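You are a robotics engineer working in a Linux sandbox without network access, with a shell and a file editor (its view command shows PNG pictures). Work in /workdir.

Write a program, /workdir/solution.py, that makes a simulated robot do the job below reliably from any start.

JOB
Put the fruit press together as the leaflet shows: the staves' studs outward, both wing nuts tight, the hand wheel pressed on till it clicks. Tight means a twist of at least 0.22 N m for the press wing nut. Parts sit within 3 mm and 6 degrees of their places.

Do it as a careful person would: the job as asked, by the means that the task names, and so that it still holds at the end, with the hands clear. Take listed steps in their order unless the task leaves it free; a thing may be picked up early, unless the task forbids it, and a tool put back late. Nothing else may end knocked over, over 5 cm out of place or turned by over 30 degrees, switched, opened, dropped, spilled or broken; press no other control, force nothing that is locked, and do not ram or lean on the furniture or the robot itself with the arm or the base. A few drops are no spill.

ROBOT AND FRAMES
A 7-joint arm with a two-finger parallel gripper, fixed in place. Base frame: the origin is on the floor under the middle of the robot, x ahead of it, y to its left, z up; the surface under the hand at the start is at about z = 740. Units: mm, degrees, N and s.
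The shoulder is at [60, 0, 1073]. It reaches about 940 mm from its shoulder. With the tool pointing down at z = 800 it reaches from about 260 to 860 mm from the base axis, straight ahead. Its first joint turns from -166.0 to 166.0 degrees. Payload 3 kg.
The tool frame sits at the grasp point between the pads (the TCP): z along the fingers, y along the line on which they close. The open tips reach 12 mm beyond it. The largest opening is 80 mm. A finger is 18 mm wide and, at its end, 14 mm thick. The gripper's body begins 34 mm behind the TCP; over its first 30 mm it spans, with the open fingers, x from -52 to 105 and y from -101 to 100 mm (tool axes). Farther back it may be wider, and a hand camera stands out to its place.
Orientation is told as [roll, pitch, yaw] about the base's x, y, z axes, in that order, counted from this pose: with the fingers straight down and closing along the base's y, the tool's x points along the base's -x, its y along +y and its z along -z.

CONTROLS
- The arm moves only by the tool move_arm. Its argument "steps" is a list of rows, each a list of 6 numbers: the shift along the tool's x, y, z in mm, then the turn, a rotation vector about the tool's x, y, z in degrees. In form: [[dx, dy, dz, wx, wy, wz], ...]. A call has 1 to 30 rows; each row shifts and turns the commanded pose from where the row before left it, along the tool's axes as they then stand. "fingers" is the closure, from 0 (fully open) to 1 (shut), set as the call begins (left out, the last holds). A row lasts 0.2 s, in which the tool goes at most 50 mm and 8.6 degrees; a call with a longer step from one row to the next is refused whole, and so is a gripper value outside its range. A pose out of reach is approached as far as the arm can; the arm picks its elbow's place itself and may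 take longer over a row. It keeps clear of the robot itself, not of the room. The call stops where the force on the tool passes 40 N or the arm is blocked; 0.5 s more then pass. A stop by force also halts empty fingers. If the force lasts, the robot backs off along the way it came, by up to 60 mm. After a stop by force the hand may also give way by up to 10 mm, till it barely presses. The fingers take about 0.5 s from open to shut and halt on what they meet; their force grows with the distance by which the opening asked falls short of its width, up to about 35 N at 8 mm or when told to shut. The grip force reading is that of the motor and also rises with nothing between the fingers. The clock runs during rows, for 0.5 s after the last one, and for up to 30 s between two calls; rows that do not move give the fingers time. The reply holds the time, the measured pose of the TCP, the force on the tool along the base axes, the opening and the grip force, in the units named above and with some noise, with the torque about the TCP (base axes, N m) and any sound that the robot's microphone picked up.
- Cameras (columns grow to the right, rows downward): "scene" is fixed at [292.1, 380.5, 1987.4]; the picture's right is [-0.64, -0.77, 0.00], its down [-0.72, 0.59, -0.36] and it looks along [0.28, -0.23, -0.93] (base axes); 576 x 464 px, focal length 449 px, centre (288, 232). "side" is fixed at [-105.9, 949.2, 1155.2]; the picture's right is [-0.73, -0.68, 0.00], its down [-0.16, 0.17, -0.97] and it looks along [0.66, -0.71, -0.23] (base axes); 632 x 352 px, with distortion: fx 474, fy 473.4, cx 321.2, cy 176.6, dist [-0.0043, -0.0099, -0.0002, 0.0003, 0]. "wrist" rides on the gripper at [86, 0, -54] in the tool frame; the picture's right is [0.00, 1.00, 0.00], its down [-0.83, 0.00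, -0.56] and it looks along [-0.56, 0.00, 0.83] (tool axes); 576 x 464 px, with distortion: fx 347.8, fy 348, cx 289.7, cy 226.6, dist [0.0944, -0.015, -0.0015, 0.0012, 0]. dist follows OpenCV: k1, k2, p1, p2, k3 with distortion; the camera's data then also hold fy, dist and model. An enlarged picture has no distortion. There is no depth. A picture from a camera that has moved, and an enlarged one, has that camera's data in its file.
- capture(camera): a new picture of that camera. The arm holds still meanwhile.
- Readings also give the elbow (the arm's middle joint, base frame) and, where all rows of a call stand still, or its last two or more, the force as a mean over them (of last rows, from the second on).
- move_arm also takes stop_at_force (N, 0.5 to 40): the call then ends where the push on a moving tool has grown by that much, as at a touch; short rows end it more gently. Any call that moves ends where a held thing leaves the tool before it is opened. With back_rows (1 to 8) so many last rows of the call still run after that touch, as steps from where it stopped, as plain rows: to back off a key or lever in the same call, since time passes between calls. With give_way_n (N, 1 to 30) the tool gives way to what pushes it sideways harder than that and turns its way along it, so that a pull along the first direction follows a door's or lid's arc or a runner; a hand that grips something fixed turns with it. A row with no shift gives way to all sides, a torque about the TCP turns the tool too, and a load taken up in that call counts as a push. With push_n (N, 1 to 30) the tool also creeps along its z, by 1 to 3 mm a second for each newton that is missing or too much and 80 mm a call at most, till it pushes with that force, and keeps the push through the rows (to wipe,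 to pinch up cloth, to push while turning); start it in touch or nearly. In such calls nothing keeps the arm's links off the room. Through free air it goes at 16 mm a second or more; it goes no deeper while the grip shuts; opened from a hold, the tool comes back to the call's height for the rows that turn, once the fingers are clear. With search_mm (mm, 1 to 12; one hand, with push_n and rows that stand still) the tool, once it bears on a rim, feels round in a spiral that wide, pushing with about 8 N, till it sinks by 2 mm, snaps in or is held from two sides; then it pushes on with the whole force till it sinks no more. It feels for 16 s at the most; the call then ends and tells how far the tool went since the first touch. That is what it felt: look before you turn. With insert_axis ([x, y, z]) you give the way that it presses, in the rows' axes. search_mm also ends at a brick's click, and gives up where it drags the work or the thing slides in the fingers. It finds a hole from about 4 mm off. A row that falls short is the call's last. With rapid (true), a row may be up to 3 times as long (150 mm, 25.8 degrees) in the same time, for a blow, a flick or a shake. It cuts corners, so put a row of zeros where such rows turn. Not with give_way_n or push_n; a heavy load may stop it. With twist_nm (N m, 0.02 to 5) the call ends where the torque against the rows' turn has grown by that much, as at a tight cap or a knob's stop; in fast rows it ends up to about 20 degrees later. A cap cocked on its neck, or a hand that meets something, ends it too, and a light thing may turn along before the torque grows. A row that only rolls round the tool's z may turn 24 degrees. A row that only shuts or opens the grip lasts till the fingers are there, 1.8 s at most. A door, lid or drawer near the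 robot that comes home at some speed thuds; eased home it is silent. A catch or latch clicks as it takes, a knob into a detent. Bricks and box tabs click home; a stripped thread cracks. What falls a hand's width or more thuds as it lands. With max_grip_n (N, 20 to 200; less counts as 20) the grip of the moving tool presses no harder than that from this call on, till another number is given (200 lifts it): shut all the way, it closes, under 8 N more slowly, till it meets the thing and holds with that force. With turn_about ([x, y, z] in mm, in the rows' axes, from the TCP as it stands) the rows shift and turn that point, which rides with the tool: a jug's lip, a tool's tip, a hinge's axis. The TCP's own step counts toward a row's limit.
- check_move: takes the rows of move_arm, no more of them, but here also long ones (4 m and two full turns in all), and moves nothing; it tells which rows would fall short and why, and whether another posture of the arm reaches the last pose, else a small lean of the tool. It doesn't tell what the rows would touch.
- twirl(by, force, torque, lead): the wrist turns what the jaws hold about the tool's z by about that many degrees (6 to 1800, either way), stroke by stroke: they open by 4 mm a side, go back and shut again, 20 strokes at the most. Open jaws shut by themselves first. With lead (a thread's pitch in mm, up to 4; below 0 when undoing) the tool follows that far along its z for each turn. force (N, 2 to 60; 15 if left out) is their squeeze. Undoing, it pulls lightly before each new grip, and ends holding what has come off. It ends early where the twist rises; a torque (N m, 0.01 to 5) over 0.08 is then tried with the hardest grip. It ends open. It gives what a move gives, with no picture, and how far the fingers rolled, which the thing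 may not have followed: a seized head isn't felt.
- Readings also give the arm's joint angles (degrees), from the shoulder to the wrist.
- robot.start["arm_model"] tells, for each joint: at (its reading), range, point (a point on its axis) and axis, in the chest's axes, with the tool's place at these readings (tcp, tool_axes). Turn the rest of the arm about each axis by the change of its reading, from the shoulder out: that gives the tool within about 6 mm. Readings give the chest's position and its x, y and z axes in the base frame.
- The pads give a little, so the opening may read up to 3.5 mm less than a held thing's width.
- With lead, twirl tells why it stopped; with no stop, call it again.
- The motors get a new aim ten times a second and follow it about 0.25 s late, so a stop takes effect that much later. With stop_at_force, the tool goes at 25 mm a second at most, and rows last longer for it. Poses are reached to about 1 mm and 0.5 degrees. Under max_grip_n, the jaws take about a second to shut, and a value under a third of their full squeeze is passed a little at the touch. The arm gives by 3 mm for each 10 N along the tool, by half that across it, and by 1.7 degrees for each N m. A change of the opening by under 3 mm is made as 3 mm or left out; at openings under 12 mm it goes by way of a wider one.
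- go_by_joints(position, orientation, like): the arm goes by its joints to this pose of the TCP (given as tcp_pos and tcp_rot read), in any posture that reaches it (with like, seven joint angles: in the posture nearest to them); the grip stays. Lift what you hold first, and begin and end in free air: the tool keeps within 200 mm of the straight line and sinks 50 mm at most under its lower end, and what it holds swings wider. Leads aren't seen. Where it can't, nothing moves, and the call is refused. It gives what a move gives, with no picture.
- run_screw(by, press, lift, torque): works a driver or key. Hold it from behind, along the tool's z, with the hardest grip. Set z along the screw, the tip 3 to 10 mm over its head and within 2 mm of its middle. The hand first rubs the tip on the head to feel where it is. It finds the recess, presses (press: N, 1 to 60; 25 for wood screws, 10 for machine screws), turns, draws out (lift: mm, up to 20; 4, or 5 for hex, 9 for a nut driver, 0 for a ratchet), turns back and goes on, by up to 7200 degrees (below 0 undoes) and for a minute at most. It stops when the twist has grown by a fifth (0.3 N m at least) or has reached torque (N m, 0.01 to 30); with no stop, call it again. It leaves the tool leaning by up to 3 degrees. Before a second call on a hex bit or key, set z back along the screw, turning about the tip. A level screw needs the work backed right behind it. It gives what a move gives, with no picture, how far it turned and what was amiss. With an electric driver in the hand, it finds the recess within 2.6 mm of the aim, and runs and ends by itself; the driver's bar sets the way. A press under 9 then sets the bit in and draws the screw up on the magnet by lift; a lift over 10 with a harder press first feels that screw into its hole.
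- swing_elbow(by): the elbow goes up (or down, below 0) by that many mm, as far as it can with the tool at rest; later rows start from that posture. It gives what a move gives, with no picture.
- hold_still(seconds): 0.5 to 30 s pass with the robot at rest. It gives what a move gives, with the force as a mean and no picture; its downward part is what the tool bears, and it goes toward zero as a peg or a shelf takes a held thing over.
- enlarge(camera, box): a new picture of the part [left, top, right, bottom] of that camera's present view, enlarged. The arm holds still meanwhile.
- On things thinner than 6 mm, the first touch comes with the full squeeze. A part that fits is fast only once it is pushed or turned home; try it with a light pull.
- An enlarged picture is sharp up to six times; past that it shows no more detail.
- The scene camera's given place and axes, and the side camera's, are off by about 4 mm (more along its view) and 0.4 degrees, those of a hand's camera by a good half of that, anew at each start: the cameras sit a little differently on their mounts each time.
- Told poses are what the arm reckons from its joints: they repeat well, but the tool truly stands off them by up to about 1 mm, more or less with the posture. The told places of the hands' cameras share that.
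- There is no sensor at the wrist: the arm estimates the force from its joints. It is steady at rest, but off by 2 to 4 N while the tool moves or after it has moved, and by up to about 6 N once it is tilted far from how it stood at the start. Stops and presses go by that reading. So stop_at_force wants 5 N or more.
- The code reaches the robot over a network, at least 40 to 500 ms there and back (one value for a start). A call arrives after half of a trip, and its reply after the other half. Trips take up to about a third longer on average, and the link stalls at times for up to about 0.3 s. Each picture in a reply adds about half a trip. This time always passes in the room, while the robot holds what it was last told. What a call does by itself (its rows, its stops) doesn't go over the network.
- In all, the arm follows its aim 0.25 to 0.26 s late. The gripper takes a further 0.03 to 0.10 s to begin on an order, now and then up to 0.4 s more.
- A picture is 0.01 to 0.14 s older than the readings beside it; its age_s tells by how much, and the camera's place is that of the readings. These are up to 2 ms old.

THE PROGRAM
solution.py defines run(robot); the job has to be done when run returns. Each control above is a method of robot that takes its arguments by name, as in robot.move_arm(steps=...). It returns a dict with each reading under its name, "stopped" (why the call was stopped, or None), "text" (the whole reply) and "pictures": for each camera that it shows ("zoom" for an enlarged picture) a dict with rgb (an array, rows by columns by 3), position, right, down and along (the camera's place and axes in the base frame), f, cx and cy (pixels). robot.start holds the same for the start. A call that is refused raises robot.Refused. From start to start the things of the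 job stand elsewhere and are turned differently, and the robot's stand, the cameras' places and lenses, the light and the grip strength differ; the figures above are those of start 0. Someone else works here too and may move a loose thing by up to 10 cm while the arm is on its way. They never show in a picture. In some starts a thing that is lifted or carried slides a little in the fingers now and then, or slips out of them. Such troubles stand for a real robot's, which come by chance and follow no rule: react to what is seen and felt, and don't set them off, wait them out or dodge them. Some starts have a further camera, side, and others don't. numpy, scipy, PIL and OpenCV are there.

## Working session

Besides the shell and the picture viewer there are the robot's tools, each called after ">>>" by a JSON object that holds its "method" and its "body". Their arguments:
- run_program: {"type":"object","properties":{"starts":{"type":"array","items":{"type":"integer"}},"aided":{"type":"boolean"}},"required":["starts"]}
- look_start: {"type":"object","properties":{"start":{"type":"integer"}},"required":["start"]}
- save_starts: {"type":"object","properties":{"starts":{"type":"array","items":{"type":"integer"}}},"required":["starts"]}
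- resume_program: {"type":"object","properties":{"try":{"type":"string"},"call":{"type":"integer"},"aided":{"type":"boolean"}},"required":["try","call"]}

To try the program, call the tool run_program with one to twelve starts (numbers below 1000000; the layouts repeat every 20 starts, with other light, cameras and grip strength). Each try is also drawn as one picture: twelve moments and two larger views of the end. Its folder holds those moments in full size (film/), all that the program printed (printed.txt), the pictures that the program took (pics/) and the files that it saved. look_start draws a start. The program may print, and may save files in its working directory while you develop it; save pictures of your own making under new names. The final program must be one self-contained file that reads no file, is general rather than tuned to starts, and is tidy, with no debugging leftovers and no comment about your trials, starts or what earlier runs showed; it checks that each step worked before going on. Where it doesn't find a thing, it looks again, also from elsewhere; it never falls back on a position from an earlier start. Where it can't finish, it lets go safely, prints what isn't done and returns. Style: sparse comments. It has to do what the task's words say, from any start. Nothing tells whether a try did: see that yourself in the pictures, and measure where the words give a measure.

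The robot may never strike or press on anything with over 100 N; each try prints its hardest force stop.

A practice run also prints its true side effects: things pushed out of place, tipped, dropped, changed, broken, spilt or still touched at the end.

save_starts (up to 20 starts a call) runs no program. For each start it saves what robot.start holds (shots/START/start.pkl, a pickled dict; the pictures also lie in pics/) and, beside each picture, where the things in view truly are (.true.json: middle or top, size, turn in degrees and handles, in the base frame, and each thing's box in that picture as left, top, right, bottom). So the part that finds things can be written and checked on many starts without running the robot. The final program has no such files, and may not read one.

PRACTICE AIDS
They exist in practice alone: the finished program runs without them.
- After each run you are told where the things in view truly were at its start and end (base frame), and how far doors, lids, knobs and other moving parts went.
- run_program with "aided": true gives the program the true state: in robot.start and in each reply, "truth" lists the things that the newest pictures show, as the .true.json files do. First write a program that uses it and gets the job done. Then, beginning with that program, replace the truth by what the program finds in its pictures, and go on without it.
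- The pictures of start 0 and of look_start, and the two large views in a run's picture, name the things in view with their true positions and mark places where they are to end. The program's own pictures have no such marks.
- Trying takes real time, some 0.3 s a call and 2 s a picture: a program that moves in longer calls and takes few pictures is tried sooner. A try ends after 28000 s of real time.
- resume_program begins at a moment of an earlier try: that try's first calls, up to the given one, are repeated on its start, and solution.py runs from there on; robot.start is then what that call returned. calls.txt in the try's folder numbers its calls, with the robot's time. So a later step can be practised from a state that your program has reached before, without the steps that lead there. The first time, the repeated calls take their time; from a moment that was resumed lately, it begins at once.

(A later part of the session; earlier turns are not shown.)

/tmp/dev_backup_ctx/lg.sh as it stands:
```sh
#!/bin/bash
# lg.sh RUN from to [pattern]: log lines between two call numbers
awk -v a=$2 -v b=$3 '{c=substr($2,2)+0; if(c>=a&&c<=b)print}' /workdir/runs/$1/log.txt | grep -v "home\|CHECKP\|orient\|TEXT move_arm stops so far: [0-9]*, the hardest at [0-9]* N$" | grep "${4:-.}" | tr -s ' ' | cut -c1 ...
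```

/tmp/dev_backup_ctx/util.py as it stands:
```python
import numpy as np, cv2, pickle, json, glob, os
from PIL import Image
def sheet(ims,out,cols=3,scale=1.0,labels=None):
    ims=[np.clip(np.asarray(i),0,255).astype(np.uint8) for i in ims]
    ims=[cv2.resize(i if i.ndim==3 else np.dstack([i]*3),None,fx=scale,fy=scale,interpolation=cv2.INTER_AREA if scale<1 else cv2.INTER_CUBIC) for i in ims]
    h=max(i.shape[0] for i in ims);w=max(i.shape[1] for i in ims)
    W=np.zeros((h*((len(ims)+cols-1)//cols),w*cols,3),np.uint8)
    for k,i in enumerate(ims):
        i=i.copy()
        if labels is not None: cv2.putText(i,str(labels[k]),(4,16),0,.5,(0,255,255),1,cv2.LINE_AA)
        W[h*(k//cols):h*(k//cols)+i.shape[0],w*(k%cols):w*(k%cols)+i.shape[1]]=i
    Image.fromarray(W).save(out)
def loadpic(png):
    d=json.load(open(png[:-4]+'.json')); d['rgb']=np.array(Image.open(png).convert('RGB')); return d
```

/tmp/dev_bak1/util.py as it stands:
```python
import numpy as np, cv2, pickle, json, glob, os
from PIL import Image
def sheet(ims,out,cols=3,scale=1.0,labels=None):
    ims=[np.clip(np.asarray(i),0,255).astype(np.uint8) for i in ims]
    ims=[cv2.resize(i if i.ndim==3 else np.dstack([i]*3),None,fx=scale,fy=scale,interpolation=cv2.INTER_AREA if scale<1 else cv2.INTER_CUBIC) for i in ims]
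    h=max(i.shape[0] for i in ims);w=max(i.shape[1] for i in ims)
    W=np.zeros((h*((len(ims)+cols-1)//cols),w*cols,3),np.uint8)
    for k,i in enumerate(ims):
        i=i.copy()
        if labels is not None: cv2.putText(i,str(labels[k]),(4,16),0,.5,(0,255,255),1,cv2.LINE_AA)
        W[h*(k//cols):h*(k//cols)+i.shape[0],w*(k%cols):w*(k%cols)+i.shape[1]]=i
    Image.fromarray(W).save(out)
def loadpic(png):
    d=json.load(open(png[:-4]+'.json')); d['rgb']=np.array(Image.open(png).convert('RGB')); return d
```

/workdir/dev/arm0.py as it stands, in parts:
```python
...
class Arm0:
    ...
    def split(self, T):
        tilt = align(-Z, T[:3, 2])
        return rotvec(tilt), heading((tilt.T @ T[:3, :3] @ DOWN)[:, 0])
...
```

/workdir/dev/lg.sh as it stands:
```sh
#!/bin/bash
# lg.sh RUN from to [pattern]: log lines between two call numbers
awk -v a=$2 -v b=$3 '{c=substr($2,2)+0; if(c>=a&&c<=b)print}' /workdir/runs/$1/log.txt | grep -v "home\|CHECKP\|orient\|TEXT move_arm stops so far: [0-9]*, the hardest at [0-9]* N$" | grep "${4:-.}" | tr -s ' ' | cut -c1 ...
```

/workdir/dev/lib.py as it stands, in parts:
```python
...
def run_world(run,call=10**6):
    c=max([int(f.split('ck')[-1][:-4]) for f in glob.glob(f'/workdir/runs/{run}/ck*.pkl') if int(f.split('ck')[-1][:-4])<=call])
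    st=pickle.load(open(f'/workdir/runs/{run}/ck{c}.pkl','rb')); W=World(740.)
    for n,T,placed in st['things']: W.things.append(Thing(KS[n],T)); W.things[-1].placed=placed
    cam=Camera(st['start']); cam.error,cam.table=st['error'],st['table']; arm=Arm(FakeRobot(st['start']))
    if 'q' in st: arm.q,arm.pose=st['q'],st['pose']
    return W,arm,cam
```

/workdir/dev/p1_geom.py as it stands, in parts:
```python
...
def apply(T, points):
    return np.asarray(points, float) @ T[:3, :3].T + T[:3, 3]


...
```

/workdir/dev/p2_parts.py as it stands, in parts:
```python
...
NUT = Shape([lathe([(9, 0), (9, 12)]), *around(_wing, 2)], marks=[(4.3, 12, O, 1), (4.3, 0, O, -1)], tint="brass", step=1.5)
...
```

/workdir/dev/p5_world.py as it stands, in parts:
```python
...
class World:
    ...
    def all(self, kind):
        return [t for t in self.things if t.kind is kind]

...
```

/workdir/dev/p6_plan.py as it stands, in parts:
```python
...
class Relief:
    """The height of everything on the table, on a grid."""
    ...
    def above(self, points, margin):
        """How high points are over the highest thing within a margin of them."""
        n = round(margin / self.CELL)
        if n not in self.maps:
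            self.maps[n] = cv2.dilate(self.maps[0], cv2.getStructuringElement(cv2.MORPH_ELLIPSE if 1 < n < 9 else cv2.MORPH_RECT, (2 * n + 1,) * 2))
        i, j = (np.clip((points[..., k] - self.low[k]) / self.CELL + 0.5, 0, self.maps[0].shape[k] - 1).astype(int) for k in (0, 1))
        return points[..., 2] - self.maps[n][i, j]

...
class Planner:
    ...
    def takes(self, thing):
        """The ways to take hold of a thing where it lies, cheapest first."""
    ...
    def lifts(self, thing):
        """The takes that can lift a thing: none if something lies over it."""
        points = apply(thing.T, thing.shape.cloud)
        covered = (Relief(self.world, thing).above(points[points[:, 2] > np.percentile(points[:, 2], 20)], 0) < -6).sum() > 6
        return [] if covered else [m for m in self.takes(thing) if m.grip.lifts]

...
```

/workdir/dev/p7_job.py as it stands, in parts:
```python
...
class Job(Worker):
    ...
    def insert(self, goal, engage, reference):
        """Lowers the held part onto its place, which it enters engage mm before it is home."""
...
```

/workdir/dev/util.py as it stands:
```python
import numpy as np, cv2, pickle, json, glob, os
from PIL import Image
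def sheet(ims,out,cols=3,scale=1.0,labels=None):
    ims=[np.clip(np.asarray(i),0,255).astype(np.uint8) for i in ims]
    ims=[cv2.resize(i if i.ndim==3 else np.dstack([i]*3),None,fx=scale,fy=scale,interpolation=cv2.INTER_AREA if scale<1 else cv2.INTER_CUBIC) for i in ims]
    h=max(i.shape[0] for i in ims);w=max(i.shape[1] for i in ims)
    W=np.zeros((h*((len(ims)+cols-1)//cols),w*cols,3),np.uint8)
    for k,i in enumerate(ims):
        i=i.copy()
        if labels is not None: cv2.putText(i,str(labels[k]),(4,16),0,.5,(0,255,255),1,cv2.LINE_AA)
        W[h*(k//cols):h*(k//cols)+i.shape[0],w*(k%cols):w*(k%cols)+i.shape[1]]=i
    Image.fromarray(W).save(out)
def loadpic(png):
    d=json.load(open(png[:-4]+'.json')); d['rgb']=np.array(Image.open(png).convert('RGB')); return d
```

```bash
cd /workdir; cat > /tmp/q1.py <<'E'
import sys; sys.path.insert(0,'/workdir/dev')
from lib import *
W,arm,cam=run_world('032_start8',760); P=Planner(W,arm)
n=[t for t in W.all(nut) if not t.placed][0]
print(n.T, len(P.takes(n)), len(P.lifts(n)), apply(n.T,NUT.cloud)[:,2].min())
pts=apply(n.T,NUT.cloud); print((Relief(W,n).above(pts,0)).min())
for g in P.grips[nut][::2]:
    if g.G[1,2]<0 or g.final: print(g.G[:3,3].round(1),round(np.degrees(np.arctan2(g.G[2,2],-g.G[1,2]))),round(g.cost,1),end=' | ')
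E
python3 /tmp/q1.py; grep "wing nut" runs/032_start8/log.txt | head -30 | tr -s ' ' | cut -c1-170
```

```text
[[   0.89    0.26    0.38  412.13]
 [   0.37    0.1    -0.93 -342.17]
 [  -0.28    0.96   -0.01  749.06]
 [   0.      0.      0.      1.  ]] 0 0 740.0
0.0
[0.  8.8 9.4] 55 5.9 | [ 0.   9.1 10.1] 50 6.7 | [ 0.   9.3 10.8] 45 6.7 | [ 0.   9.5 11.5] 40 5.9 | [ 0.   9.5 12.3] 35 5.9 | [ 0.   9.4 13. ] 30 5.3 | [ 0.   9.2 13.7] 25 4.1 | [ 0.   8.9 14.4] 20 3.8 | [ 0.   8.4 15.1] 15 3.1 | [ 0.   7.9 15.7] 10 2.8 | [ 0.   7.2 16.4] 5 2.4 | [ 0.   6.5 12. ] 0 3.6 | [0.  7.2 7.6] -5 7.6 | [0.  7.9 8.3] -10 6.7 | [0.  8.4 8.9] -15 7.6 | [0.  8.9 9.6] -20 8.9 | [ 0.   9.2 10.3] -25 8.9 | [ 0.   9.4 11. ] -30 8.9 | [ 0.   9.5 11.7] -35 8.9 | [ 0.   9.5 12.5] -40 10.7 | [ 0.   9.3 13.2] -45 13.3 | [ 0.   9.1 13.9] -50 8.9 | [ 0.   8.8 14.6] -55 8.9 | [ 0.   8.8 12.4] 55 3.6 | [ 0.   9.1 13.1] 50 4.1 | [ 0.   9.3 13.8] 45 4.4 | [ 0.   9.5 14.5] 40 3.8 | [ 0.   9.5 15.3] 35 3.6 | [ 0.   9.4 16. ] 30 3.3 | [ 0.   9.2 16.7] 25 3.0 | [ 0.   8.9 17.4] 20 3.0 | [ 0.   8.4 18.1] 15 2.5 | [ 0.   7.9 18.7] 10 2.5 | [ 0.   7.2 19.4] 5 2.4 | [ 0.   6.5 15. ] 0 2.5 | [ 0.   7.2 10.6] -5 3.6 | [ 0.   7.9 11.3] -10 3.8 | [ 0.   8.4 11.9] -15 4.1 | [ 0.   8.9 12.6] -20 4.1 | [ 0.   9.2 13.3] -25 4.4 | [ 0.   9.4 14. ] -30 4.1 | [ 0.   9.5 14.7] -35 4.4 | [ 0.   9.5 15.5] -40 4.8 | [ 0.   9.3 16.2] -45 5.3 | [ 0.   9.1 16.9] -50 4.4 | [ 0.   8.8 17.6] -55 4.4 | [ 0.   8.8 15.4] 55 4.1 | [ 0.   9.1 16.1] 50 4.1 | [ 0.   9.3 16.8] 45 4.4 | [ 0.   9.5 17.5] 40 4.4 | [ 0.   9.5 18.3] 35 4.1 | [ 0.   9.4 19. ] 30 3.8 | [ 0.   9.2 19.7] 25 4.1 | [ 0.   8.9 20.4] 20 3.8 | [ 0.   8.4 21.1] 15 4.1 | [ 0.   7.9 21.7] 10 3.8 | [ 0.   7.2 22.4] 5 3.6 | [ 0.   6.5 18. ] 0 2.5 | [ 0.   7.2 13.6] -5 2.4 |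 [ 0.   7.9 14.3] -10 2.5 | [ 0.   8.4 14.9] -15 2.7 | [ 0.   8.9 15.6] -20 2.8 | [ 0.   9.2 16.3] -25 3.0 | [ 0.   9.4 17. ] -30 3.1 | [ 0.   9.5 17.7] -35 3.3 | [ 0.   9.5 18.5] -40 3.6 | [ 0.   9.3 19.2] -45 4.1 | [ 0.   9.1 19.9] -50 3.6 | [ 0.   8.8 20.6] -55 3.6 | [0.  6.6 9.4] 55 4.4 | [ 0.   6.9 10.1] 50 4.4 | [ 0.   7.1 10.8] 45 4.4 | [ 0.   7.3 11.5] 40 3.6 | [ 0.   7.3 12.3] 35 3.3 | [ 0.   7.2 13. ] 30 2.8 | [ 0.   7.  13.7] 25 2.8 | [ 0.   6.7 14.4] 20 2.4 | [ 0.   6.2 15.1] 15 2.2 | [ 0.   5.7 15.7] 10 2.3 | [ 0.   5.  16.4] 5 2.3 | [ 0.   4.3 12. ] 0 3.6 | [0.  5.  7.6] -5 8.9 | [0.  5.7 8.3] -10 8.9 | [0.  6.2 8.9] -15 6.7 | [0.  6.7 9.6] -20 6.7 | [ 0.   7.  10.3] -25 6.7 | [ 0.   7.2 11. ] -30 6.7 | [ 0.   7.3 11.7] -35 5.9 | [ 0.   7.3 12.5] -40 6.7 | [ 0.   7.1 13.2] -45 6.7 | [ 0.   6.9 13.9] -50 4.4 | [ 0.   6.6 14.6] -55 3.8 | [ 0.   6.6 12.4] 55 3.0 | [ 0.   6.9 13.1] 50 3.0 | [ 0.   7.1 13.8] 45 3.3 | [ 0.   7.3 14.5] 40 2.5 | [ 0.   7.3 15.3] 35 2.5 | [ 0.   7.2 16. ] 30 2.4 | [ 0.   7.  16.7] 25 2.5 | [ 0.   6.7 17.4] 20 2.4 | [ 0.   6.2 18.1] 15 2.4 | [ 0.   5.7 18.7] 10 2.7 | [ 0.   5.  19.4] 5 3.0 | [ 0.   4.3 15. ] 0 2.5 | [ 0.   5.  10.6] -5 4.4 | [ 0.   5.7 11.3] -10 4.1 | [ 0.   6.2 11.9] -15 3.8 | [ 0.   6.7 12.6] -20 3.6 | [ 0.   7.  13.3] -25 4.1 | [ 0.   7.2 14. ] -30 3.8 | [ 0.   7.3 14.7] -35 3.3 | [ 0.   7.3 15.5] -40 3.6 | [ 0.   7.1 16.2] -45 3.8 | [ 0.   6.9 16.9] -50 3.1 | [ 0.   6.6 17.6] -55 2.8 | [ 0.   6.6 15.4] 55 2.7 | [ 0.   6.9 16.1] 50 2.8 | [ 0.   7.1 16.8] 45 3.3 | [ 0.   7.3 17.5] 40 3.6 | [ 0.   7.3 18.3] 35 3.1 | [ 0.   7.2 19. ] 30 3.3 | [ 0.   7.  19.7] 25 3.6 | [ 0.   6.7 20.4] 20 3.6 | [ 0.   6.2 21.1] 15 3.6 | [ 0.   5.7 21.7] 10 3.8 | [ 0.   5.  22.4] 5 4.4 | [ 0.   4.3 18. ] 0 2.5 | [ 0.   5.  13.6] -5 3.0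 | [ 0.   5.7 14.3] -10 2.7 | [ 0.   6.2 14.9] -15 2.5 | [ 0.   6.7 15.6] -20 2.5 | [ 0.   7.  16.3] -25 2.5 | [ 0.   7.2 17. ] -30 2.4 | [ 0.   7.3 17.7] -35 2.5 | [ 0.   7.3 18.5] -40 2.5 | [ 0.   7.1 19.2] -45 3.0 | [ 0.   6.9 19.9] -50 2.7 | [ 0.   6.6 20.6] -55 3.0 | [ 0.   0.  25.5] -90 3.6 | 21 c16 p8 survey 0.88 -0.34 [('press', 0), ('leaflet', 0.51), ('basket', 0.41), ('rack', 0.62), ('sleeve', 0.65), ('sleeve', 0.64), ('yoke', 0.67), ('ring', 0.63), ('hoop
904 c582 p112 STEP wing nut 1
909 c585 p113 refit wing nut 0.86 [0.1 0.3 0.1] 1.56
909 c585 p113 truth wing nut err [ 0.2 -0.2 -0. ] tilt 91.2/90 yaw 180.0
909 c585 p113 MOVE wing nut [ 752.2 -373.2 749. ] cost 5.1 w 43 G [ 0. 8.4 18.1] [ 0. -1. 0.3] z [ 0.2 -0.1 -1. ] -> [ 410.2 -343.6 749.7] [ 0.4 -0.9 -0. ]
913 c588 p114 refit wing nut 0.77 [0.4 0.3 0.4] 0.85
913 c588 p114 truth wing nut err [ 0.3 0. -0. ] tilt 90.6/90 yaw 179.9
924 c596 p115 in hand wing nut 0.85 [-0.7 0. 0.3] [-0. 0. -0.1]
924 c596 p115 truth wing nut err [0.3 0.4 0.3] tilt 90.8/90 yaw -179.9
930 c602 p116 refit wing nut 0.67 [1.9 1.6 0.2] 16.22
930 c602 p116 truth wing nut err [-0.2 0.4 -0. ] tilt 90.3/90 yaw -179.6
933 c604 p117 refit wing nut 0.85 [0.4 0.2 0.1] 1.10
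933 c604 p117 MOVE wing nut [ 825.3 -399.3 749. ] cost 13.9 w 43 G [ 0. 9.1 19.9] [ 0. -0.6 -0.8] z [ 0.7 0.3 -0.6] -> [ 511.6 -226.8 743.7] [ 0.3 -0.3 0.9]
944 c608 p118 refit wing nut 0.87 [0.7 1.1 0.2] 0.29
944 c608 p118 truth wing nut err [ 0.6 0.3 -0. ] tilt 90.1/90 yaw 179.7
956 c616 p119 in hand wing nut 0.84 [-0.8 -0. -0.4] [-0.2 -0. 0.2]
956 c616 p119 truth wing nut err [0.8 0.2 0.4] tilt 21.9/22 yaw -180.0
965 c622 p120 refit wing nut 0.89 [-1. 3. 0.2] 1.19
965 c622 p120 truth wing nut err [-0.1 0.9 0.4] tilt 0.2/0 yaw 179.8
965 c622 p120 MOVE wing nut [ 509.9 -224.1 752.4] cost 4.8 w 43 G [ 0. 0. 25.5] [ 0. 0. -1.] z [-0. -0. -1.] -> [ 690.2 -112.1 940.3] [0. 0. 1.]
969 c625 p121 refit wing nut 0.84 [-0.4 -0.8 0.3] 0.18
969 c625 p121 truth wing nut err [-0.1 0.3 0.4] tilt 0.1/0 yaw 179.8
980 c633 p122 in hand wing nut 0.78 [-0. 0.1 0.1] [ 0.1 0.2 -0.4]
980 c633 p122 truth wing nut err [0.7 0.3 0.2] tilt 0.1/0 yaw 179.8
985 c637 p122 IN wing nut [-0.5 0. 0.1]
1126 c758 p123 seated wing nut 0.53 [0.3 0.1 1.3] 0.17 
1126 c758 p123 truth wing nut err [ 0.2 -0.1 0.1] tilt 0.0/0 yaw -5.0
1126 c758 p123 STEP wing nut 2
1126 c758 p123 truth wing nut err [-0.2 0.4 -0. ] tilt 90.3/90 yaw -179.6
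1126 c758 p123 DRAG wing nut [ 416.8 -353.6 749. ] 166.5 to [ 474.8 -338.1 749. ] 0.00 [ 0. 0. -1.] False
```

```bash
cd /workdir; echo S1; awk '/STEP hand wheel/{f=1} f' runs/032_start1/log.txt | grep -v "jump\|home" | tr -s ' ' | cut -c1-200 | head -34; grep -h "push\|IN hand wheel" runs/032_start{2,3,4,9,10}/log.txt | cut -d' ' -f4- | tr -s ' '; echo S0;  awk '/STEP hoop/{f=1} f' runs/032_start0/log.txt | grep -v "jump\|home" | tr -s ' ' | cut -c1-170 | head -34
```

```text
S1
1240 c816 p112 STEP hand wheel
1246 c820 p113 refit hand wheel 0.59 [-1.1 0.5 -0.2] 0.19
1246 c820 p113 truth hand wheel err [1. 0.3 0. ] tilt 0.0/0 yaw -179.5
1246 c820 p113 MOVE hand wheel [ 686. -433.7 755. ] cost 1.7 w 24.60 G [ 0. 0. 21.] [ 0. 0. -1.] z [ 0. -0. -1.] -> [691.2 1.2 971.5] [-0. -0. 1.]
1249 c823 p114 refit hand wheel 0.41 [-0.8 -0.1 -0.1] 0.45
1249 c823 p114 truth hand wheel err [0.6 0.5 0. ] tilt 0.0/0 yaw -179.5
1253 c825 p114 down [-0.5 -0.5 0.2] [0.7 0.4 1.6] False
1254 c826 p114 gripped 24.10 24.60 48.00 [1.3 0.5 1.4]
1260 c830 p115 in hand hand wheel 0.52 [-0.5 -0. 1.1] [ 0.1 -0.5 -0. ]
1260 c830 p115 truth hand wheel err [ 0.6 0.5 -1.2] tilt 0.3/0 yaw -179.9
1260 c830 p115 target yoke 0.45 [-0.3 -0.7 -0.1] [-0. 0. 0.]
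1266 c834 p115 lower 0.67 [0. 0.2 2.1] False
1266 c834 p115 IN hand wheel [ 0.3 -1. -0.4]
1269 c835 p115 push 0.00 [-1.2 0.2 1.7] []
1274 c837 p115 TEXT move_arm stopped in row 18: the force on the tool passed its limit at 40 N (the readings are from after the stop); the commanded pose is now the measured one
1274 c837 p115 push -1.10 [-1.8 -0.5 1.8] []
1275 c838 p115 TEXT move_arm stopped in row 1: the force on the tool passed its limit at 40 N (the readings are from after the stop); the commanded pose is now the measured one
1280 c839 p115 TEXT move_arm heard: snap
1280 c839 p115 push 0.00 [-11. -1.1 35.8] ['heard: snap']
1287 c841 p115 TEXT move_arm heard: pop
1288 c843 p116 seated hand wheel 0.04 [0.1 0. 0.5] 0.75 
1292 c845 p117 seated hand wheel 0.03 [ 0.2 -0.3 0.1] 0.76 
1295 c847 p118 seated hand wheel 0.03 [ 0.5 -0.1 0.2] 0.54 
1297 c849 p119 refit hand wheel 0.03 [-0.8 0.3 -0. ] 0.93
1297 c849 p119 LOST hand wheel [691.6 1.2 985.4]
1312 c862 p125 TEXT go_by_joints heard: thud
1330 c873 p131 refit hand wheel 0.59 [-0.1 -0.9 -0.2] 0.11
1330 c873 p131 truth hand wheel err [0.9 0.9 0.1] tilt 0.1/0 yaw 90.3
1330 c873 p131 MOVE hand wheel [378.9 336.9 755.1] cost 1.7 w 24.60 G [ 0. -3.7 22.4] [ 0. -0.2 -1. ] z [ 0.1 -0.2 -1. ] -> [691.2 1.2 971.5] [-0. -0. 1.]
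1334 c876 p132 refit hand wheel 0.48 [-0.7 -0.2 -0.2] 0.05
1334 c876 p132 truth hand wheel err [0.6 0.4 0.1] tilt 0.1/0 yaw 90.2
1338 c878 p132 down [0.6 0.4 0.6] [-0.3 -0.1 2.2] False
1338 c879 p132 TEXT move_arm stopped in row 1: the force on the tool passed its limit at 40 N (the readings are from after the stop); the commanded pose is now the measured one
1338 c879 p132 gripped 24.50 24.60 48.10 [-0.9 0.2 2.1]
IN hand wheel [-0.2 0.4 -0.1]
push -1.30 [-5.1 -3.1 4.4] ['heard: snap']
IN hand wheel [-0.9 -0.4 -0.8]
push -1.40 [-3.8 -2.4 1.5] ['heard: snap']
IN hand wheel [-0.6 1. -0.9]
push 0.00 [-4.2 1.4 1.6] []
push -1.10 [-4.1 1.6 1.1] ['heard: snap']
IN hand wheel [-0.1 -0.1 0.4]
push -2.20 [ 0.7 -0.3 1.3] ['heard: snap']
IN hand wheel [-0.6 0.3 -0.5]
push -0.30 [-4.3 2. 2.9] []
push -1.30 [-3.9 2.4 1.5] ['heard: snap']
S0
1072 c624 p122 STEP hoop
1077 c627 p123 refit hoop 0.75 [-0.5 0.8 -0.6] 0.23
1077 c627 p123 truth hoop err [-0.9 -0.5 0.2] tilt 0.2/0 yaw 89.4
1077 c627 p123 MOVE hoop [ 773.1 -138.5 749.2] cost 3.7 w 7.60 G [-83. 0. 14.5] [ 0. 0. -1.] z [ 0. 0. -1.] -> [689.8 99.4 861.5] [0. 0. 1.]
1084 c630 p124 refit hoop 0.67 [ 0.3 -0.1 -0.6] 0.19
1084 c630 p124 truth hoop err [-1.1 -1.9 0.2] tilt 0.1/0 yaw 89.5
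1088 c632 p124 down [ 0.9 0.2 -0.3] [-1.3 0.4 -2. ] False
1089 c633 p124 gripped 7.70 7.60 34.60 [-1.1 0.6 -1.5]
1097 c638 p125 in hand hoop 0.44 [-0.4 0.1 0.6] [-0.3 2.6 0.1]
1097 c638 p125 truth hoop err [ 0.3 -1. 0.2] tilt 2.5/3 yaw 90.1
1097 c638 p125 target press 0.57 [-1.3 -0.1 0.3] [-0. 0. 0.]
1104 c642 p125 lower 1.33 [-1.8 0.7 0.6] False
1104 c642 p125 IN hoop [-1.7 0.3 0.5]
1106 c645 p126 seated hoop 0.62 [-3. 0.2 0.7] 0.47 
1110 c647 p127 seated hoop 0.69 [-2.8 0.9 0.4] 0.32 
1112 c649 p128 seated hoop 0.68 [-2.7 0.6 0.2] 0.37 
1114 c651 p129 refit hoop 0.68 [ 0.1 -0.8 -0.4] 0.04
1114 c651 p129 truth hoop err [-0.9 -1.9 -1. ] tilt 0.4/0 yaw 89.6
1114 c651 p129 TROUBLE no hoop could be taken
1119 c652 p129 END 2993.59 cpu 152.92 MB 408
```

```bash
cd /workdir; cat > dev/aimstat.py <<'E'
import sys,re,glob,numpy as np,collections
np.set_printoptions(precision=1,suppress=True,linewidth=200)
vec=lambda s:[np.array(v.split(),float) for v in re.findall(r'\[([^\]]*)\]',s)]
R=collections.defaultdict(list)
for run in sys.argv[1:]:
  for f in sorted(glob.glob(f'/workdir/runs/{run}*/log.txt')):
    L=open(f).read().split('\n'); eb=None
    for i,l in enumerate(L):
        if ' press 0.' in l and 'target' not in l and eb is None:
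            b=vec(l)[0]; eb=b-np.array([690,round(b[1]/50)*50,740])
        if ' target ' in l and 'truth' in L[i-1]:
            kind=L[i-1].split('truth ')[1].split(' err')[0]; eh=vec(L[i-1])[0]; s=vec(l)[0]; q=float(l.split(' target ')[1].split()[1])
            R[kind].append((f.split('/')[-2],q,(eb+s-eh),(eb-eh),s))
for k,v in R.items():
    a=np.array([x[2] for x in v]); b=np.array([x[3] for x in v])
    print(k,len(v),'with ref rms',np.sqrt((a**2).mean(0)),'mean',a.mean(0),'| without',np.sqrt((b**2).mean(0)),'mean',b.mean(0),'| half',np.sqrt((((a+b)/2)**2).mean(0)))
    if k in('hoop','yoke'):
        for x in v[:14]: print('   ',x[0][4:],x[1],x[2],x[3])
E
python3 dev/aimstat.py 029 032
```

```text
ring 11 with ref rms [0.7 0.6 0.7] mean [0.1 0.4 0.1] | without [0.8 0.5 0.7] mean [ 0.4  0.1 -0.1] | half [0.7 0.5 0.7]
stave 93 with ref rms [0.8 0.8 1.7] mean [ 0.3  0.3 -1. ] | without [1.  0.8 1.7] mean [ 0.6  0.4 -1. ] | half [0.9 0.7 1.7]
hoop 10 with ref rms [1.  0.6 3.3] mean [-0.   0.4 -0.1] | without [1.2 1.  3.3] mean [ 0.7  0.7 -0.3] | half [1.  0.8 3.3]
    start7 0.61 [ 0.1 -0.5  1.4] [ 1.3 -0.6  1. ]
    start0 0.57 [-1.9  0.3  0.1] [-0.6  0.4 -0.2]
    start1 0.62 [ 0.9  0.  -9.8] [  2.    0.4 -10. ]
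    start10 0.58 [-1.7  0.5  0.2] [-0.3  0.2  0.2]
    start2 0.63 [0.4 1.  2.5] [2.1 1.4 2. ]
    start3 0.64 [-0.1  0.8  1.7] [0.7 1.4 1.6]
    start4 0.58 [ 1.5  0.3 -0.4] [ 1.7  0.5 -0.2]
    start5 0.6 [-0.1  1.2  1.6] [-0.3  2.2  1.2]
    start8 0.68 [0.5 0.3 0.3] [-0.1  0.4  0.1]
    start9 0.55 [0.  0.2 1.4] [1.  0.3 0.9]
sleeve 18 with ref rms [0.7 0.4 1. ] mean [-0.2  0.2  0.8] | without [0.8 0.7 0.9] mean [0.4 0.3 0.7] | half [0.6 0.5 0.9]
yoke 21 with ref rms [0.8 0.7 1.3] mean [-0.5  0.4 -0.4] | without [0.8 0.8 1.3] mean [-0.4  0.4 -0.4] | half [0.8 0.8 1.3]
    start7 0.56 [-0.2 -0.1  0.1] [-0.8 -0.   0.1]
    start1 0.64 [0.9 0.  0.1] [0.9 0.3 0.2]
    start10 0.53 [-1.   0.2 -0.2] [-1.1  0.2 -0.1]
    start10 0.52 [-0.2 -0.1  1.3] [-0.4 -0.2  1.3]
    start10 0.53 [-0.1 -0.3  0.9] [-0.4 -0.5  0.9]
    start10 0.5 [-0.7 -0.7  1.3] [-0.8 -0.6  1.3]
    start2 0.64 [0.5 0.2 1. ] [1.1 0.2 1. ]
    start2 0.62 [-0.1  0.7  0.6] [0.4 0.9 0.6]
    start3 0.63 [0.6 1.1 0.1] [0.6 1.6 0.3]
    start4 0.22 [-0.9  0.2 -0.3] [-0.9  0.  -0.3]
    start5 0.63 [-0.3  0.2  0.4] [-0.3  0.9  0.5]
    start8 0.0 [-1.   0.7 -1.1] [-1.   0.7 -1.1]
    start8 0.0 [-0.9  0.8 -1.4] [-0.9  0.8 -1.4]
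    start8 0.0 [-1.   1.5 -2. ] [-1.   1.5 -2. ]
wing nut 22 with ref rms [0.8 0.6 0.6] mean [0.6 0.4 0.1] | without [0.6 0.7 0.6] mean [0.4 0.5 0.3] | half [0.7 0.6 0.6]
hand wheel 11 with ref rms [ 93.7 100.9  76.9] mean [-27.5  30.7 -22.3] | without [ 93.7 101.1  76.8] mean [-27.8  30.8 -22. ] | half [ 93.7 101.   76.9]
```

```bash
cd /workdir; for r in 029_start7 032_start{1,2,3,4,5,8,9,10}; do echo $r $(grep -m1 " press 0\.[0-9]* \[" runs/$r/log.txt | grep -v target| sed 's/.*press 0\.[0-9]* //' | cut -d']' -f1) "|" $(grep "in hand hoop\|IN hoop\|seated hoop" runs/$r/log.txt | cut -d' ' -f4- | tr -s ' ') "|" $(grep -A1 "seated hoop" runs/$r/log.txt | grep truth | cut -d' ' -f6-); done; grep -B3 -A12 "STEP hoop" runs/032_start1/log.txt | grep "truth\|grip" | cut -c1-120
```

```text
029_start7 [690.5 98.8 740. | in hand hoop 0.56 [-3.2 -0.1 0.7] [0.2 0.6 0.4] IN hoop [-1.1 -0.3 -0.3] seated hoop 0.81 [-0.3 -1.2 -0.2] 0.18 | truth hoop err [-0.3 0.9 -0.5] tilt 0.1/0 yaw 89.9
032_start1 [691.5 1.3 740. | in hand hoop 0.47 [-0.2 0.1 -0.1] [ 0. -0.6 -0. ] IN hoop [-0.4 -0.1 2.3] seated hoop 0.67 [-0. 0.1 -0.4] 0.33 | truth hoop err [ 0.3 0.3 -0.5] tilt 0.1/0 yaw -89.9
032_start2 [691.1 1. 740. | in hand hoop 0.56 [-2.3 0.1 0.1] [-0.3 1. -0.4] IN hoop [-2.3 -0.7 0.2] seated hoop 0.70 [-1.1 0.3 -0.1] 0.23 | truth hoop err [ 1. -0.1 -0.5] tilt 0.0/0 yaw 90.0
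032_start3 [691.8 100.5 740. | in hand hoop 0.69 [-1.5 0. 0.8] [-0.2 0.6 -0.1] IN hoop [-0.2 -0.1 -0.9] seated hoop 0.79 [-0.1 -0.5 -0.8] 0.16 | truth hoop err [ 1.7 0.3 -0.5] tilt 0.1/0 yaw -90.0
032_start4 [690.8 100. 740. | in hand hoop 0.52 [-0.8 -0.1 1.4] [-0. -0. 0.] in hand hoop 0.39 [-0.2 -0.1 -0.2] [0. 0.2 0.1] IN hoop [ 0.8 -0.2 0.5] seated hoop 0.65 [ 1.5 -0.3 -0.2] 0.15 | truth hoop err [-1.1 0. -0.5] tilt 0.0/0 yaw -90.0
032_start5 [690.3 100. 740. | in hand hoop 0.48 [-2.1 -0.1 1.1] [0.1 0.4 0.6] IN hoop [ 0.4 -1.4 -0.3] seated hoop 0.77 [ 0.2 -1. -0.6] 0.14 | truth hoop err [ 0.3 -0.1 -0.5] tilt 0.0/0 yaw -91.0
032_start8 [689.9 -0.1 740. | in hand hoop 0.58 [-0.7 -0. 0.3] [0.5 0.3 0.3] IN hoop [0.9 0.4 0.6] seated hoop 0.74 [ 1.9 1. -0.2] 0.08 | truth hoop err [-0.9 -1.1 -0.5] tilt 0.1/0 yaw 90.0
032_start9 [690.5 150.3 740. | in hand hoop 0.54 [-2.2 -0.1 1.2] [0.1 0.7 0.6] IN hoop [-1.1 -0.7 0. ] seated hoop 0.73 [-0.8 -1.7 -0.1] 0.21 | truth hoop err [-0.5 2.2 -0.5] tilt 0.0/0 yaw -90.9
032_start10 [690.9 200.7 740. | in hand hoop 0.49 [-2.5 -0.1 1. ] [-0.1 -0. 0.2] in hand hoop 0.45 [-1.4 -0. 0.3] [-0.3 -0.4 -0.7] IN hoop [-1.6 0.4 0.5] seated hoop 0.73 [-1. 1.7 -0.8] 0.25 | truth hoop err [ 1. -1.2 -0.5] tilt 0.1/0 yaw -89.0
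725 c427 p84    truth stave err [ 2.5  1.5 -0. ] tilt 0.1/0 yaw -0.4
729 c431 p85    truth hoop err [1.9 0.3 0.5] tilt 0.4/0 yaw -90.0
737 c434 p86    truth hoop err [1.4 1.2 0.5] tilt 0.4/0 yaw -89.9
741 c437 p86 gripped 7.50 7.60 47.80 [-0.6  0.7  0.5]
748 c441 p87    truth hoop err [-0.5  0.9 10. ] tilt 1.3/5 yaw -89.6
```

```bash
cd /workdir; echo S6; N=70 W=175 dev/lg.sh 032_start6 160 215 | grep -v "jump\|truth" | head -40; echo; grep -h "BLOCKED\|SLIP\|LOST\|leant\|passed its limit\|thud\|heard" runs/032_start{0,1,2,3,4,9,10}/log.txt | cut -c1-100 | grep -v "snap" | head -50
```

```text
S6
358 c162 p35 in hand ring 0.73 [-0.9 -0.4 -0.1] [ 0.1 -0.1 0.1]
358 c162 p35 target press 0.80 [0.2 0.7 0.2] [ 0. -0. -0.]
363 c165 p35 lower 0.56 [-0.8 -0.7 -0.1] False
363 c165 p35 IN ring [-0.2 0.8 0.1]
365 c168 p36 seated ring 0.78 [0.2 0.5 0.2] 0.04 
365 c168 p36 STEP stave 1
372 c171 p37 refit stave 0.72 [ 0.7 -0.3 0.4] 0.76
372 c171 p37 MOVE stave [612.2 301.4 798.9] cost 2.8 w 9 G [-2.4 0. 93.9] [-0.3 0. -0.9] z [ 0.1 -0.3 -0.9] -> [742.9 121.7 783.9] [0. 0. 1.]
376 c174 p38 refit stave 0.76 [ 0.3 -0.3 0.3] 0.65
381 c176 p38 down [-0.3 0.3 -0.4] [-1.5 -0.6 0.9] False
382 c177 p38 gripped 8.20 9 39.20 [-1.7 -0.8 0.6]
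392 c182 p39 in hand stave 0.80 [-0.4 -0.2 -0.4] [ 0.5 0.2 -0.5]
392 c182 p39 target ring 0.81 [-0.5 0.2 0.3] [-0. 0. 0.]
397 c185 p39 lower 1.43 [-0.1 -1.2 6.5] False
397 c185 p39 IN stave [-0.8 0.8 0.7]
400 c188 p40 seated stave 0.78 [-0.6 0.6 0.1] 0.09 1.0
400 c188 p40 STEP stave 2
400 c188 p40 MOVE stave [712.2 478.8 754.9] cost 6.6 w 36 G [ 0. -7.9 79.7] [0. 1. 0.2] z [ 0.2 0.2 -1. ] -> [440. 69.5 749.3] [0. 1. 0.]
407 c191 p41 refit stave 0.83 [ 0.9 0.3 -1.1] 1.24
411 c193 p41 down [ 0.3 0.1 -1.3] [ 0. -2.1 -1.6] False
413 c194 p41 gripped 35.00 36 39.40 [-0.4 -2.2 -1.9]
421 c199 p42 in hand stave 0.77 [-1.5 -0.3 2.8] [ 0.2 -3.3 -0.1]
424 c201 p42 lower 1.84 [-0.8 -0.7 -0.7] True
427 c203 p42 MOVE stave [730.8 283.5 750.3] cost 9.1 w 36 G [ 0. -10.4 84.3] [ 0. 1. -0.2] z [-0.1 -0.1 -1. ] -> [390.2 -55.5 749.4] [ 1. -0. 0.]
437 c207 p43 refit stave 0.88 [ 1.2 -0.6 -0.4] 1.38
442 c209 p43 down [0.3 0.1 0.1] [ 1.5 -0.9 -0.6] False
443 c210 p43 gripped 35.00 36 38.70 [ 1.5 -0.8 -0.6]
445 c211 p43 BLOCKED there is no free way
445 c211 p43 PUT AWAY stave
445 c211 p43 BLOCKED there is no free way
445 c211 p43 PUT AWAY stave
445 c211 p43 BLOCKED there is no free way
445 c211 p43 PUT AWAY stave
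445 c211 p43 BLOCKED there is no free way
445 c211 p43 PUT AWAY stave
445 c211 p43 BLOCKED there is no free way
445 c211 p43 PUT AWAY stave
445 c211 p43 BLOCKED there is no free way
445 c211 p43 PUT AWAY stave
445 c211 p43 BLOCKED there is no free way

106 c41 p14    TEXT go_by_joints stopped: the force on the tool passed its limit at 40 N (the readin
106 c41 p14 jump False False 532.88 the force on the tool passed its limit at 40 N (the readings are
107 c42 p14    TEXT move_arm stopped in row 2: the force on the tool passed its limit at 43 N (the r
108 c43 p14    TEXT move_arm stopped in row 2: the force on the tool passed its limit at 42 N (the r
108 c43 p14 BLOCKED the arm didn't get there
346 c171 p35    TEXT move_arm heard: thud / stopped in row 14: the held thing left the tool; the com
346 c171 p35 BLOCKED a part slipped
346 c171 p35 SLIP stave [ 692.1   -1.9 1068.2]
346 c171 p35 LOST stave [695.   -7.4 760. ]
419 c214 p50 LOST stave [ 515.2 -155.8  790. ]
597 c315 p68    TEXT go_by_joints heard: thud / stopped: the held thing left the tool; the commanded
597 c315 p68 BLOCKED a part slipped
597 c315 p68 SLIP stave [ 651.   229.9 1067.6]
597 c315 p68 LOST stave [653.2 230.2 760. ]
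696 c383 p80 BLOCKED the stave doesn't go in
958 c552 p109 BLOCKED the stave doesn't go in
137 c57 p17 LOST stave [807.7 169.2 744.6]
308 c158 p37    TEXT go_by_joints heard: thud / stopped: the held thing left the tool; the commanded
308 c158 p37 BLOCKED a part slipped
308 c158 p37 SLIP stave [ 510.4 -256.5 1069.4]
308 c158 p37 LOST stave [ 506.9 -256.4  760. ]
1274 c837 p115    TEXT move_arm stopped in row 18: the force on the tool passed its limit at 40 N (t
1275 c838 p115    TEXT move_arm stopped in row 1: the force on the tool passed its limit at 40 N (th
1287 c841 p115    TEXT move_arm heard: pop
1297 c849 p119 LOST hand wheel [691.6   1.2 985.4]
1312 c862 p125    TEXT go_by_joints heard: thud
1338 c879 p132    TEXT move_arm stopped in row 1: the force on the tool passed its limit at 40 N (th
1366 c893 p133    TEXT move_arm stopped in row 20: the force on the tool passed its limit at 42 N (t
87 c32 p14 LOST sleeve [715.4 236.6 810.2]
108 c41 p18 LOST sleeve [715.7 235.2 810.2]
128 c50 p22 LOST sleeve [715.6 235.1 810.7]
145 c56 p25 LOST sleeve [715.9 235.3 808. ]
452 c237 p57 BLOCKED a part slipped
452 c237 p57 SLIP stave [523.7 339.4 884.4]
452 c237 p57 LOST stave [499.1 341.4 760. ]
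677 c369 p81    TEXT move_arm stopped in row 1: the force on the tool passed its limit at 40 N (the 
724 c399 p87 BLOCKED a part slipped
724 c399 p87 SLIP stave [519.7 340.3 794.9]
724 c399 p87 LOST stave [496.1 343.4 760. ]
911 c514 p108 BLOCKED a part slipped
911 c514 p108 SLIP yoke [814.7 270.8 942.5]
911 c514 p108 LOST yoke [812.9 270.8 760. ]
1299 c753 p129 LOST wing nut [ 519.9 -147.2  747.3]
1506 c912 p137 BLOCKED a part slipped
1506 c912 p137 SLIP hand wheel [ 751.6 -465.2  896.6]
1506 c912 p137 LOST hand wheel [ 748.6 -465.1  760. ]
142 c57 p18 LOST stave [841.5 116.4 747.5]
170 c68 p18 LOST stave [447.5 498.5 752.7]
200 c82 p21 LOST stave [769.8 327.9 750. ]
635 c316 p61 LOST stave [552.5 413.  766. ]
```

```bash
cd /workdir; N=16 W=230 dev/lg.sh 032_start0 22 47; echo; N=14 W=200 dev/lg.sh 032_start2 362 372; echo;  N=40 W=120 dev/lg.sh 032_start0 345 384 | grep -v "jump\|home" | head -36
```

```text
62 c22 p11 press 0.67 [689.7 99.4 740. ] [-0. 0. 0.] [-1.1 1. 1.5] [-0.1 -0.1 -0. ]
71 c24 p12 refit stave 0.65 [-0.7 -1. 0.8] 2.82
71 c24 p12 MOVE stave [823.1 185.5 750.3] cost 9.7 w 36 G [ 0. -9. 76.] [0. 1. 0.] z [-0.2 -0. -1. ] -> [ 425. -345.3 749.3] [-0.7 -0.7 0. ]
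77 c26 p12 jump False False 3.19 None
79 c28 p13 refit stave 0.81 [-0.5 -0.3 -0.6] 1.00
79 c28 p13 truth stave err [-2. -2.2 1.1] tilt 81.5/82 yaw 0.2
83 c30 p13 down [ 0.1 -0.6 0.1] [-3.1 1.7 -1.3] False
85 c31 p13 gripped 34.80 36 34.30 [-3.2 1.7 -1.4]
94 c35 p14 in hand stave 0.79 [-1.6 -0.7 2.4] [0.7 3.7 0. ]
94 c35 p14 truth stave err [-1.7 -1.1 0.5] tilt 86.0/86 yaw -0.1
96 c37 p14 lower 1.73 [-3. 1.5 1.5] False
106 c41 p14 TEXT go_by_joints stopped: the force on the tool passed its limit at 40 N (the readings are from after the stop); the commanded pose is now the measured one
106 c41 p14 jump False False 532.88 the force on the tool passed its limit at 40 N (the readings are from after the stop); the commanded pose is now the measured one
107 c42 p14 TEXT move_arm stopped in row 2: the force on the tool passed its limit at 43 N (the readings are from after the stop); the commanded pose is now the measured one
108 c43 p14 TEXT move_arm stopped in row 2: the force on the tool passed its limit at 42 N (the readings are from after the stop); the commanded pose is now the measured one
108 c43 p14 BLOCKED the arm didn't get there

667 c363 p80 MOVE stave [ 466.8 -179.2 790. ] cost 2.9 w 9 G [-2.4 0. 93.9] [-0.3 0. -0.9] z [-0.3 0. -0.9] -> [638.2 22.8 784. ] [-0. -0. 1.]
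673 c366 p81 refit stave 0.83 [ 0.3 -1. 0.4] 0.36
673 c366 p81 truth stave err [ 0.2 -0.3 0. ] tilt 0.1/0 yaw 0.5
676 c368 p81 down [-0.2 0.5 -0.5] [ 0.5 -2.1 1.5] False
677 c369 p81 TEXT move_arm stopped in row 1: the force on the tool passed its limit at 40 N (the readings are from after the stop); the commanded pose is now the measured one
677 c369 p81 gripped 16.40 9 4.50 [ 0.4 -1.8 1.3]

656 c347 p75 in hand stave 0.79 [ 0.4 -0.4 0.3] [ 0.2 2.1 -1.1]
656 c347 p75 truth stave err [-0.9 -0.5 4.5] tilt 2.2/0 yaw 0.8
656 c347 p75 target ring 0.73 [-0.4 -1. -0.3] [-0. 0. -0.]
660 c349 p75 lower 19.86 [-3.7 1.1 0.2] True
660 c351 p76 in hand stave 0.82 [ 0.2 -0.1 -0.3] [-0.1 -0.1 -0.2]
660 c351 p76 truth stave err [-1.3 -0.7 5.3] tilt 0.2/3 yaw 1.6
660 c351 p76 target ring 0.74 [ 0.4 -0.2 -0.1] [ 0. 0. -0.]
666 c355 p76 lower 5.82 [-2.7 -2.5 0.4] True
668 c356 p76 lower 5.52 [-3.4 -0.2 9.7] False
669 c358 p77 in hand stave 0.82 [ 0.7 -0. 0.5] [ 0.1 1.1 -0.1]
669 c358 p77 truth stave err [-1.3 -0.7 4. ] tilt 1.1/1 yaw 1.5
669 c358 p77 target ring 0.73 [-0.2 -0. -0.1] [ 0. 0. -0.2]
674 c362 p77 lower 22.07 [-1.9 0.2 -0.3] True
675 c363 p77 lower 22.07 [-3.4 -1. 0.1] True
676 c365 p78 in hand stave 0.85 [ 0.2 -0. 0.3] [-0.2 -0.1 -0. ]
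676 c365 p78 truth stave err [-1.1 -1.3 3.8] tilt 0.1/2 yaw 1.5
676 c365 p78 target ring 0.74 [-0.1 -0.2 -0.2] [-0. 0. -0.2]
682 c369 p78 lower 5.15 [-2.8 1. -1.6] True
684 c370 p78 lower 5.15 [-3. 0.1 6.6] False
685 c372 p79 in hand stave 0.84 [ 0.1 -0. 0.6] [ 0.4 0.2 -0.1]
685 c372 p79 truth stave err [-1.5 -1.1 3.1] tilt 0.3/1 yaw 1.3
685 c372 p79 target ring 0.74 [ 0.1 -0.2 -0.1] [ 0. 0. -0.2]
690 c376 p79 lower 20.81 [-1.9 1. 0. ] True
690 c378 p80 in hand stave 0.82 [ 0.3 -0. 0. ] [-0.2 -0.5 0. ]
690 c378 p80 truth stave err [-1.6 -0.6 3.7] tilt 0.7/2 yaw 1.3
690 c378 p80 target ring 0.74 [ 0.5 -0.2 0. ] [-0. 0. 0.1]
695 c382 p80 lower 18.25 [-1.7 -0.5 -0.7] True
696 c383 p80 BLOCKED the stave doesn't go in
696 c383 p80 PUT AWAY stave
```

```bash
cd /workdir; N=30 W=150 dev/lg.sh 032_start0 306 347 | grep -v "jump\|home"; echo; N=30 W=130 dev/lg.sh 032_start0 500 526 | grep -v "jump\|home" | head -16; sed -n 38,43p runs/032_start0/calls.txt | cut -c1-200
```

```text
579 c306 p67 MOVE stave [390.9 494.6 790. ] cost 3.1 w 9 G [ 0. 0. 91.5] [ 0. 0. -1.] z [ 0. 0. -1.] -> [711.6 46.5 784. ] [0. 0. 1.]
585 c309 p68 refit stave 0.80 [-1.4 -1.4 0.2] 1.03
585 c309 p68 truth stave err [-0.6 -1. 0. ] tilt 0.1/0 yaw -0.1
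589 c311 p68 down [ 0.2 0.7 -0.2] [-1.4 0.6 -0.4] False
590 c312 p68 gripped 8.40 9 34.70 [-0.9 0.8 -0.5]
597 c315 p68 TEXT go_by_joints heard: thud / stopped: the held thing left the tool; the commanded pose is now the measured one
597 c315 p68 BLOCKED a part slipped
597 c315 p68 SLIP stave [ 651. 229.9 1067.6]
597 c315 p68 LOST stave [653.2 230.2 760. ]
605 c321 p71 refit stave 0.65 [-0.1 -1. -0.8] 1.63
605 c321 p71 truth stave err [-0.4 -1.7 0.2] tilt 94.9/94 yaw 0.4
605 c321 p71 MOVE stave [526.6 340.3 749.2] cost 9.2 w 36 G [ 0. -11.4 61.6] [ 0. 0.9 -0.3] z [ 0.4 0.2 -0.9] -> [391.2 367.8 740.2] [0. 0. 1.]
611 c324 p72 refit stave 0.82 [0.1 1.2 0.1] 2.04
611 c324 p72 truth stave err [-0.3 -1.1 0.3] tilt 93.0/94 yaw 0.5
615 c326 p72 down [ 0.4 -0.1 0.4] [-1.3 0.4 -1.9] False
616 c327 p72 gripped 35.00 36 34.80 [-1.3 0.6 -2.1]
624 c331 p73 in hand stave 0.40 [ 0.7 -0.4 0.2] [ 0.9 -0. -0.3]
624 c331 p73 truth stave err [-1.8 0.1 1.7] tilt 0.1/1 yaw 0.0
627 c333 p73 lower 2.52 [-2.7 -0.4 -1.4] True
630 c335 p73 MOVE stave [389.2 368.5 790. ] cost 5.0 w 9 G [ 0. 0. 91.5] [ 0. 0. -1.] z [ 0. 0. -1.] -> [711.6 46.5 784. ] [0. 0. 1.]
642 c339 p74 refit stave 0.79 [ 0.4 -0.1 0.4] 0.35
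642 c339 p74 truth stave err [-0.6 -0.7 0. ] tilt 0.1/0 yaw -0.3
646 c341 p74 down [ 0.1 -0.6 -0.5] [-1.5 0.2 -0.5] False
647 c342 p74 gripped 8.40 9 35.50 [-1.2 0.5 -0.3]
656 c347 p75 in hand stave 0.79 [ 0.4 -0.4 0.3] [ 0.2 2.1 -1.1]
656 c347 p75 truth stave err [-0.9 -0.5 4.5] tilt 2.2/0 yaw 0.8
656 c347 p75 target ring 0.73 [-0.4 -1. -0.3] [-0. 0. -0.]

892 c501 p101 down [-0.2 -0.3 0.7] [-1.5 2.5 -1.6] False
893 c502 p101 gripped 35.00 36 35.10 [-1.7 2.3 -1.6]
901 c505 p102 in hand stave 0.68 [-1. -0.5 1.1] [1. 0. 0.]
901 c505 p102 truth stave err [1.1 0.9 0.9] tilt 0.5/1 yaw -1.7
904 c507 p102 lower 1.61 [-2.5 0.8 -0.8] True
907 c509 p102 MOVE stave [ 514.3 -155.9 790. ] cost 2.6 w 9 G [ 2.4 0. 93.9] [ 0.3 0. -0.9] z [-0.2 0.2 -0.9] -> [636.9 121.3 784.
912 c513 p103 refit stave 0.81 [-1.6 0.2 1. ] 1.38
912 c513 p103 truth stave err [-1.8 0.9 0.2] tilt 0.7/0 yaw 0.1
916 c515 p103 down [-0.4 0.3 0.3] [-0.6 0.2 -2.1] False
917 c516 p103 gripped 8.40 9 34.70 [-0.7 0.2 -2. ]
924 c520 p104 in hand stave 0.68 [ 0.7 -0.4 0.9] [-0.3 0.9 -1.2]
924 c520 p104 truth stave err [-0.3 -1.7 4.8] tilt 0.8/1 yaw 1.0
924 c520 p104 target ring 0.60 [-0.3 0.7 0. ] [-0. 0. 0.]
928 c524 p104 lower 21.80 [-2.7 0. 0.3] True
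930 c526 p105 in hand stave 0.61 [ 0.2 -0.1 -0.1] [-0.6 0. -0. ]
930 c526 p105 truth stave err [-1. -1.5 4.8] tilt 1.0/2 yaw 1.7
38 97.4 s move_arm
39 98.8 s move_arm
40 103.7 s move_arm
41 106.2 s go_by_joints
42 107.2 s move_arm
43 108.3 s move_arm
```

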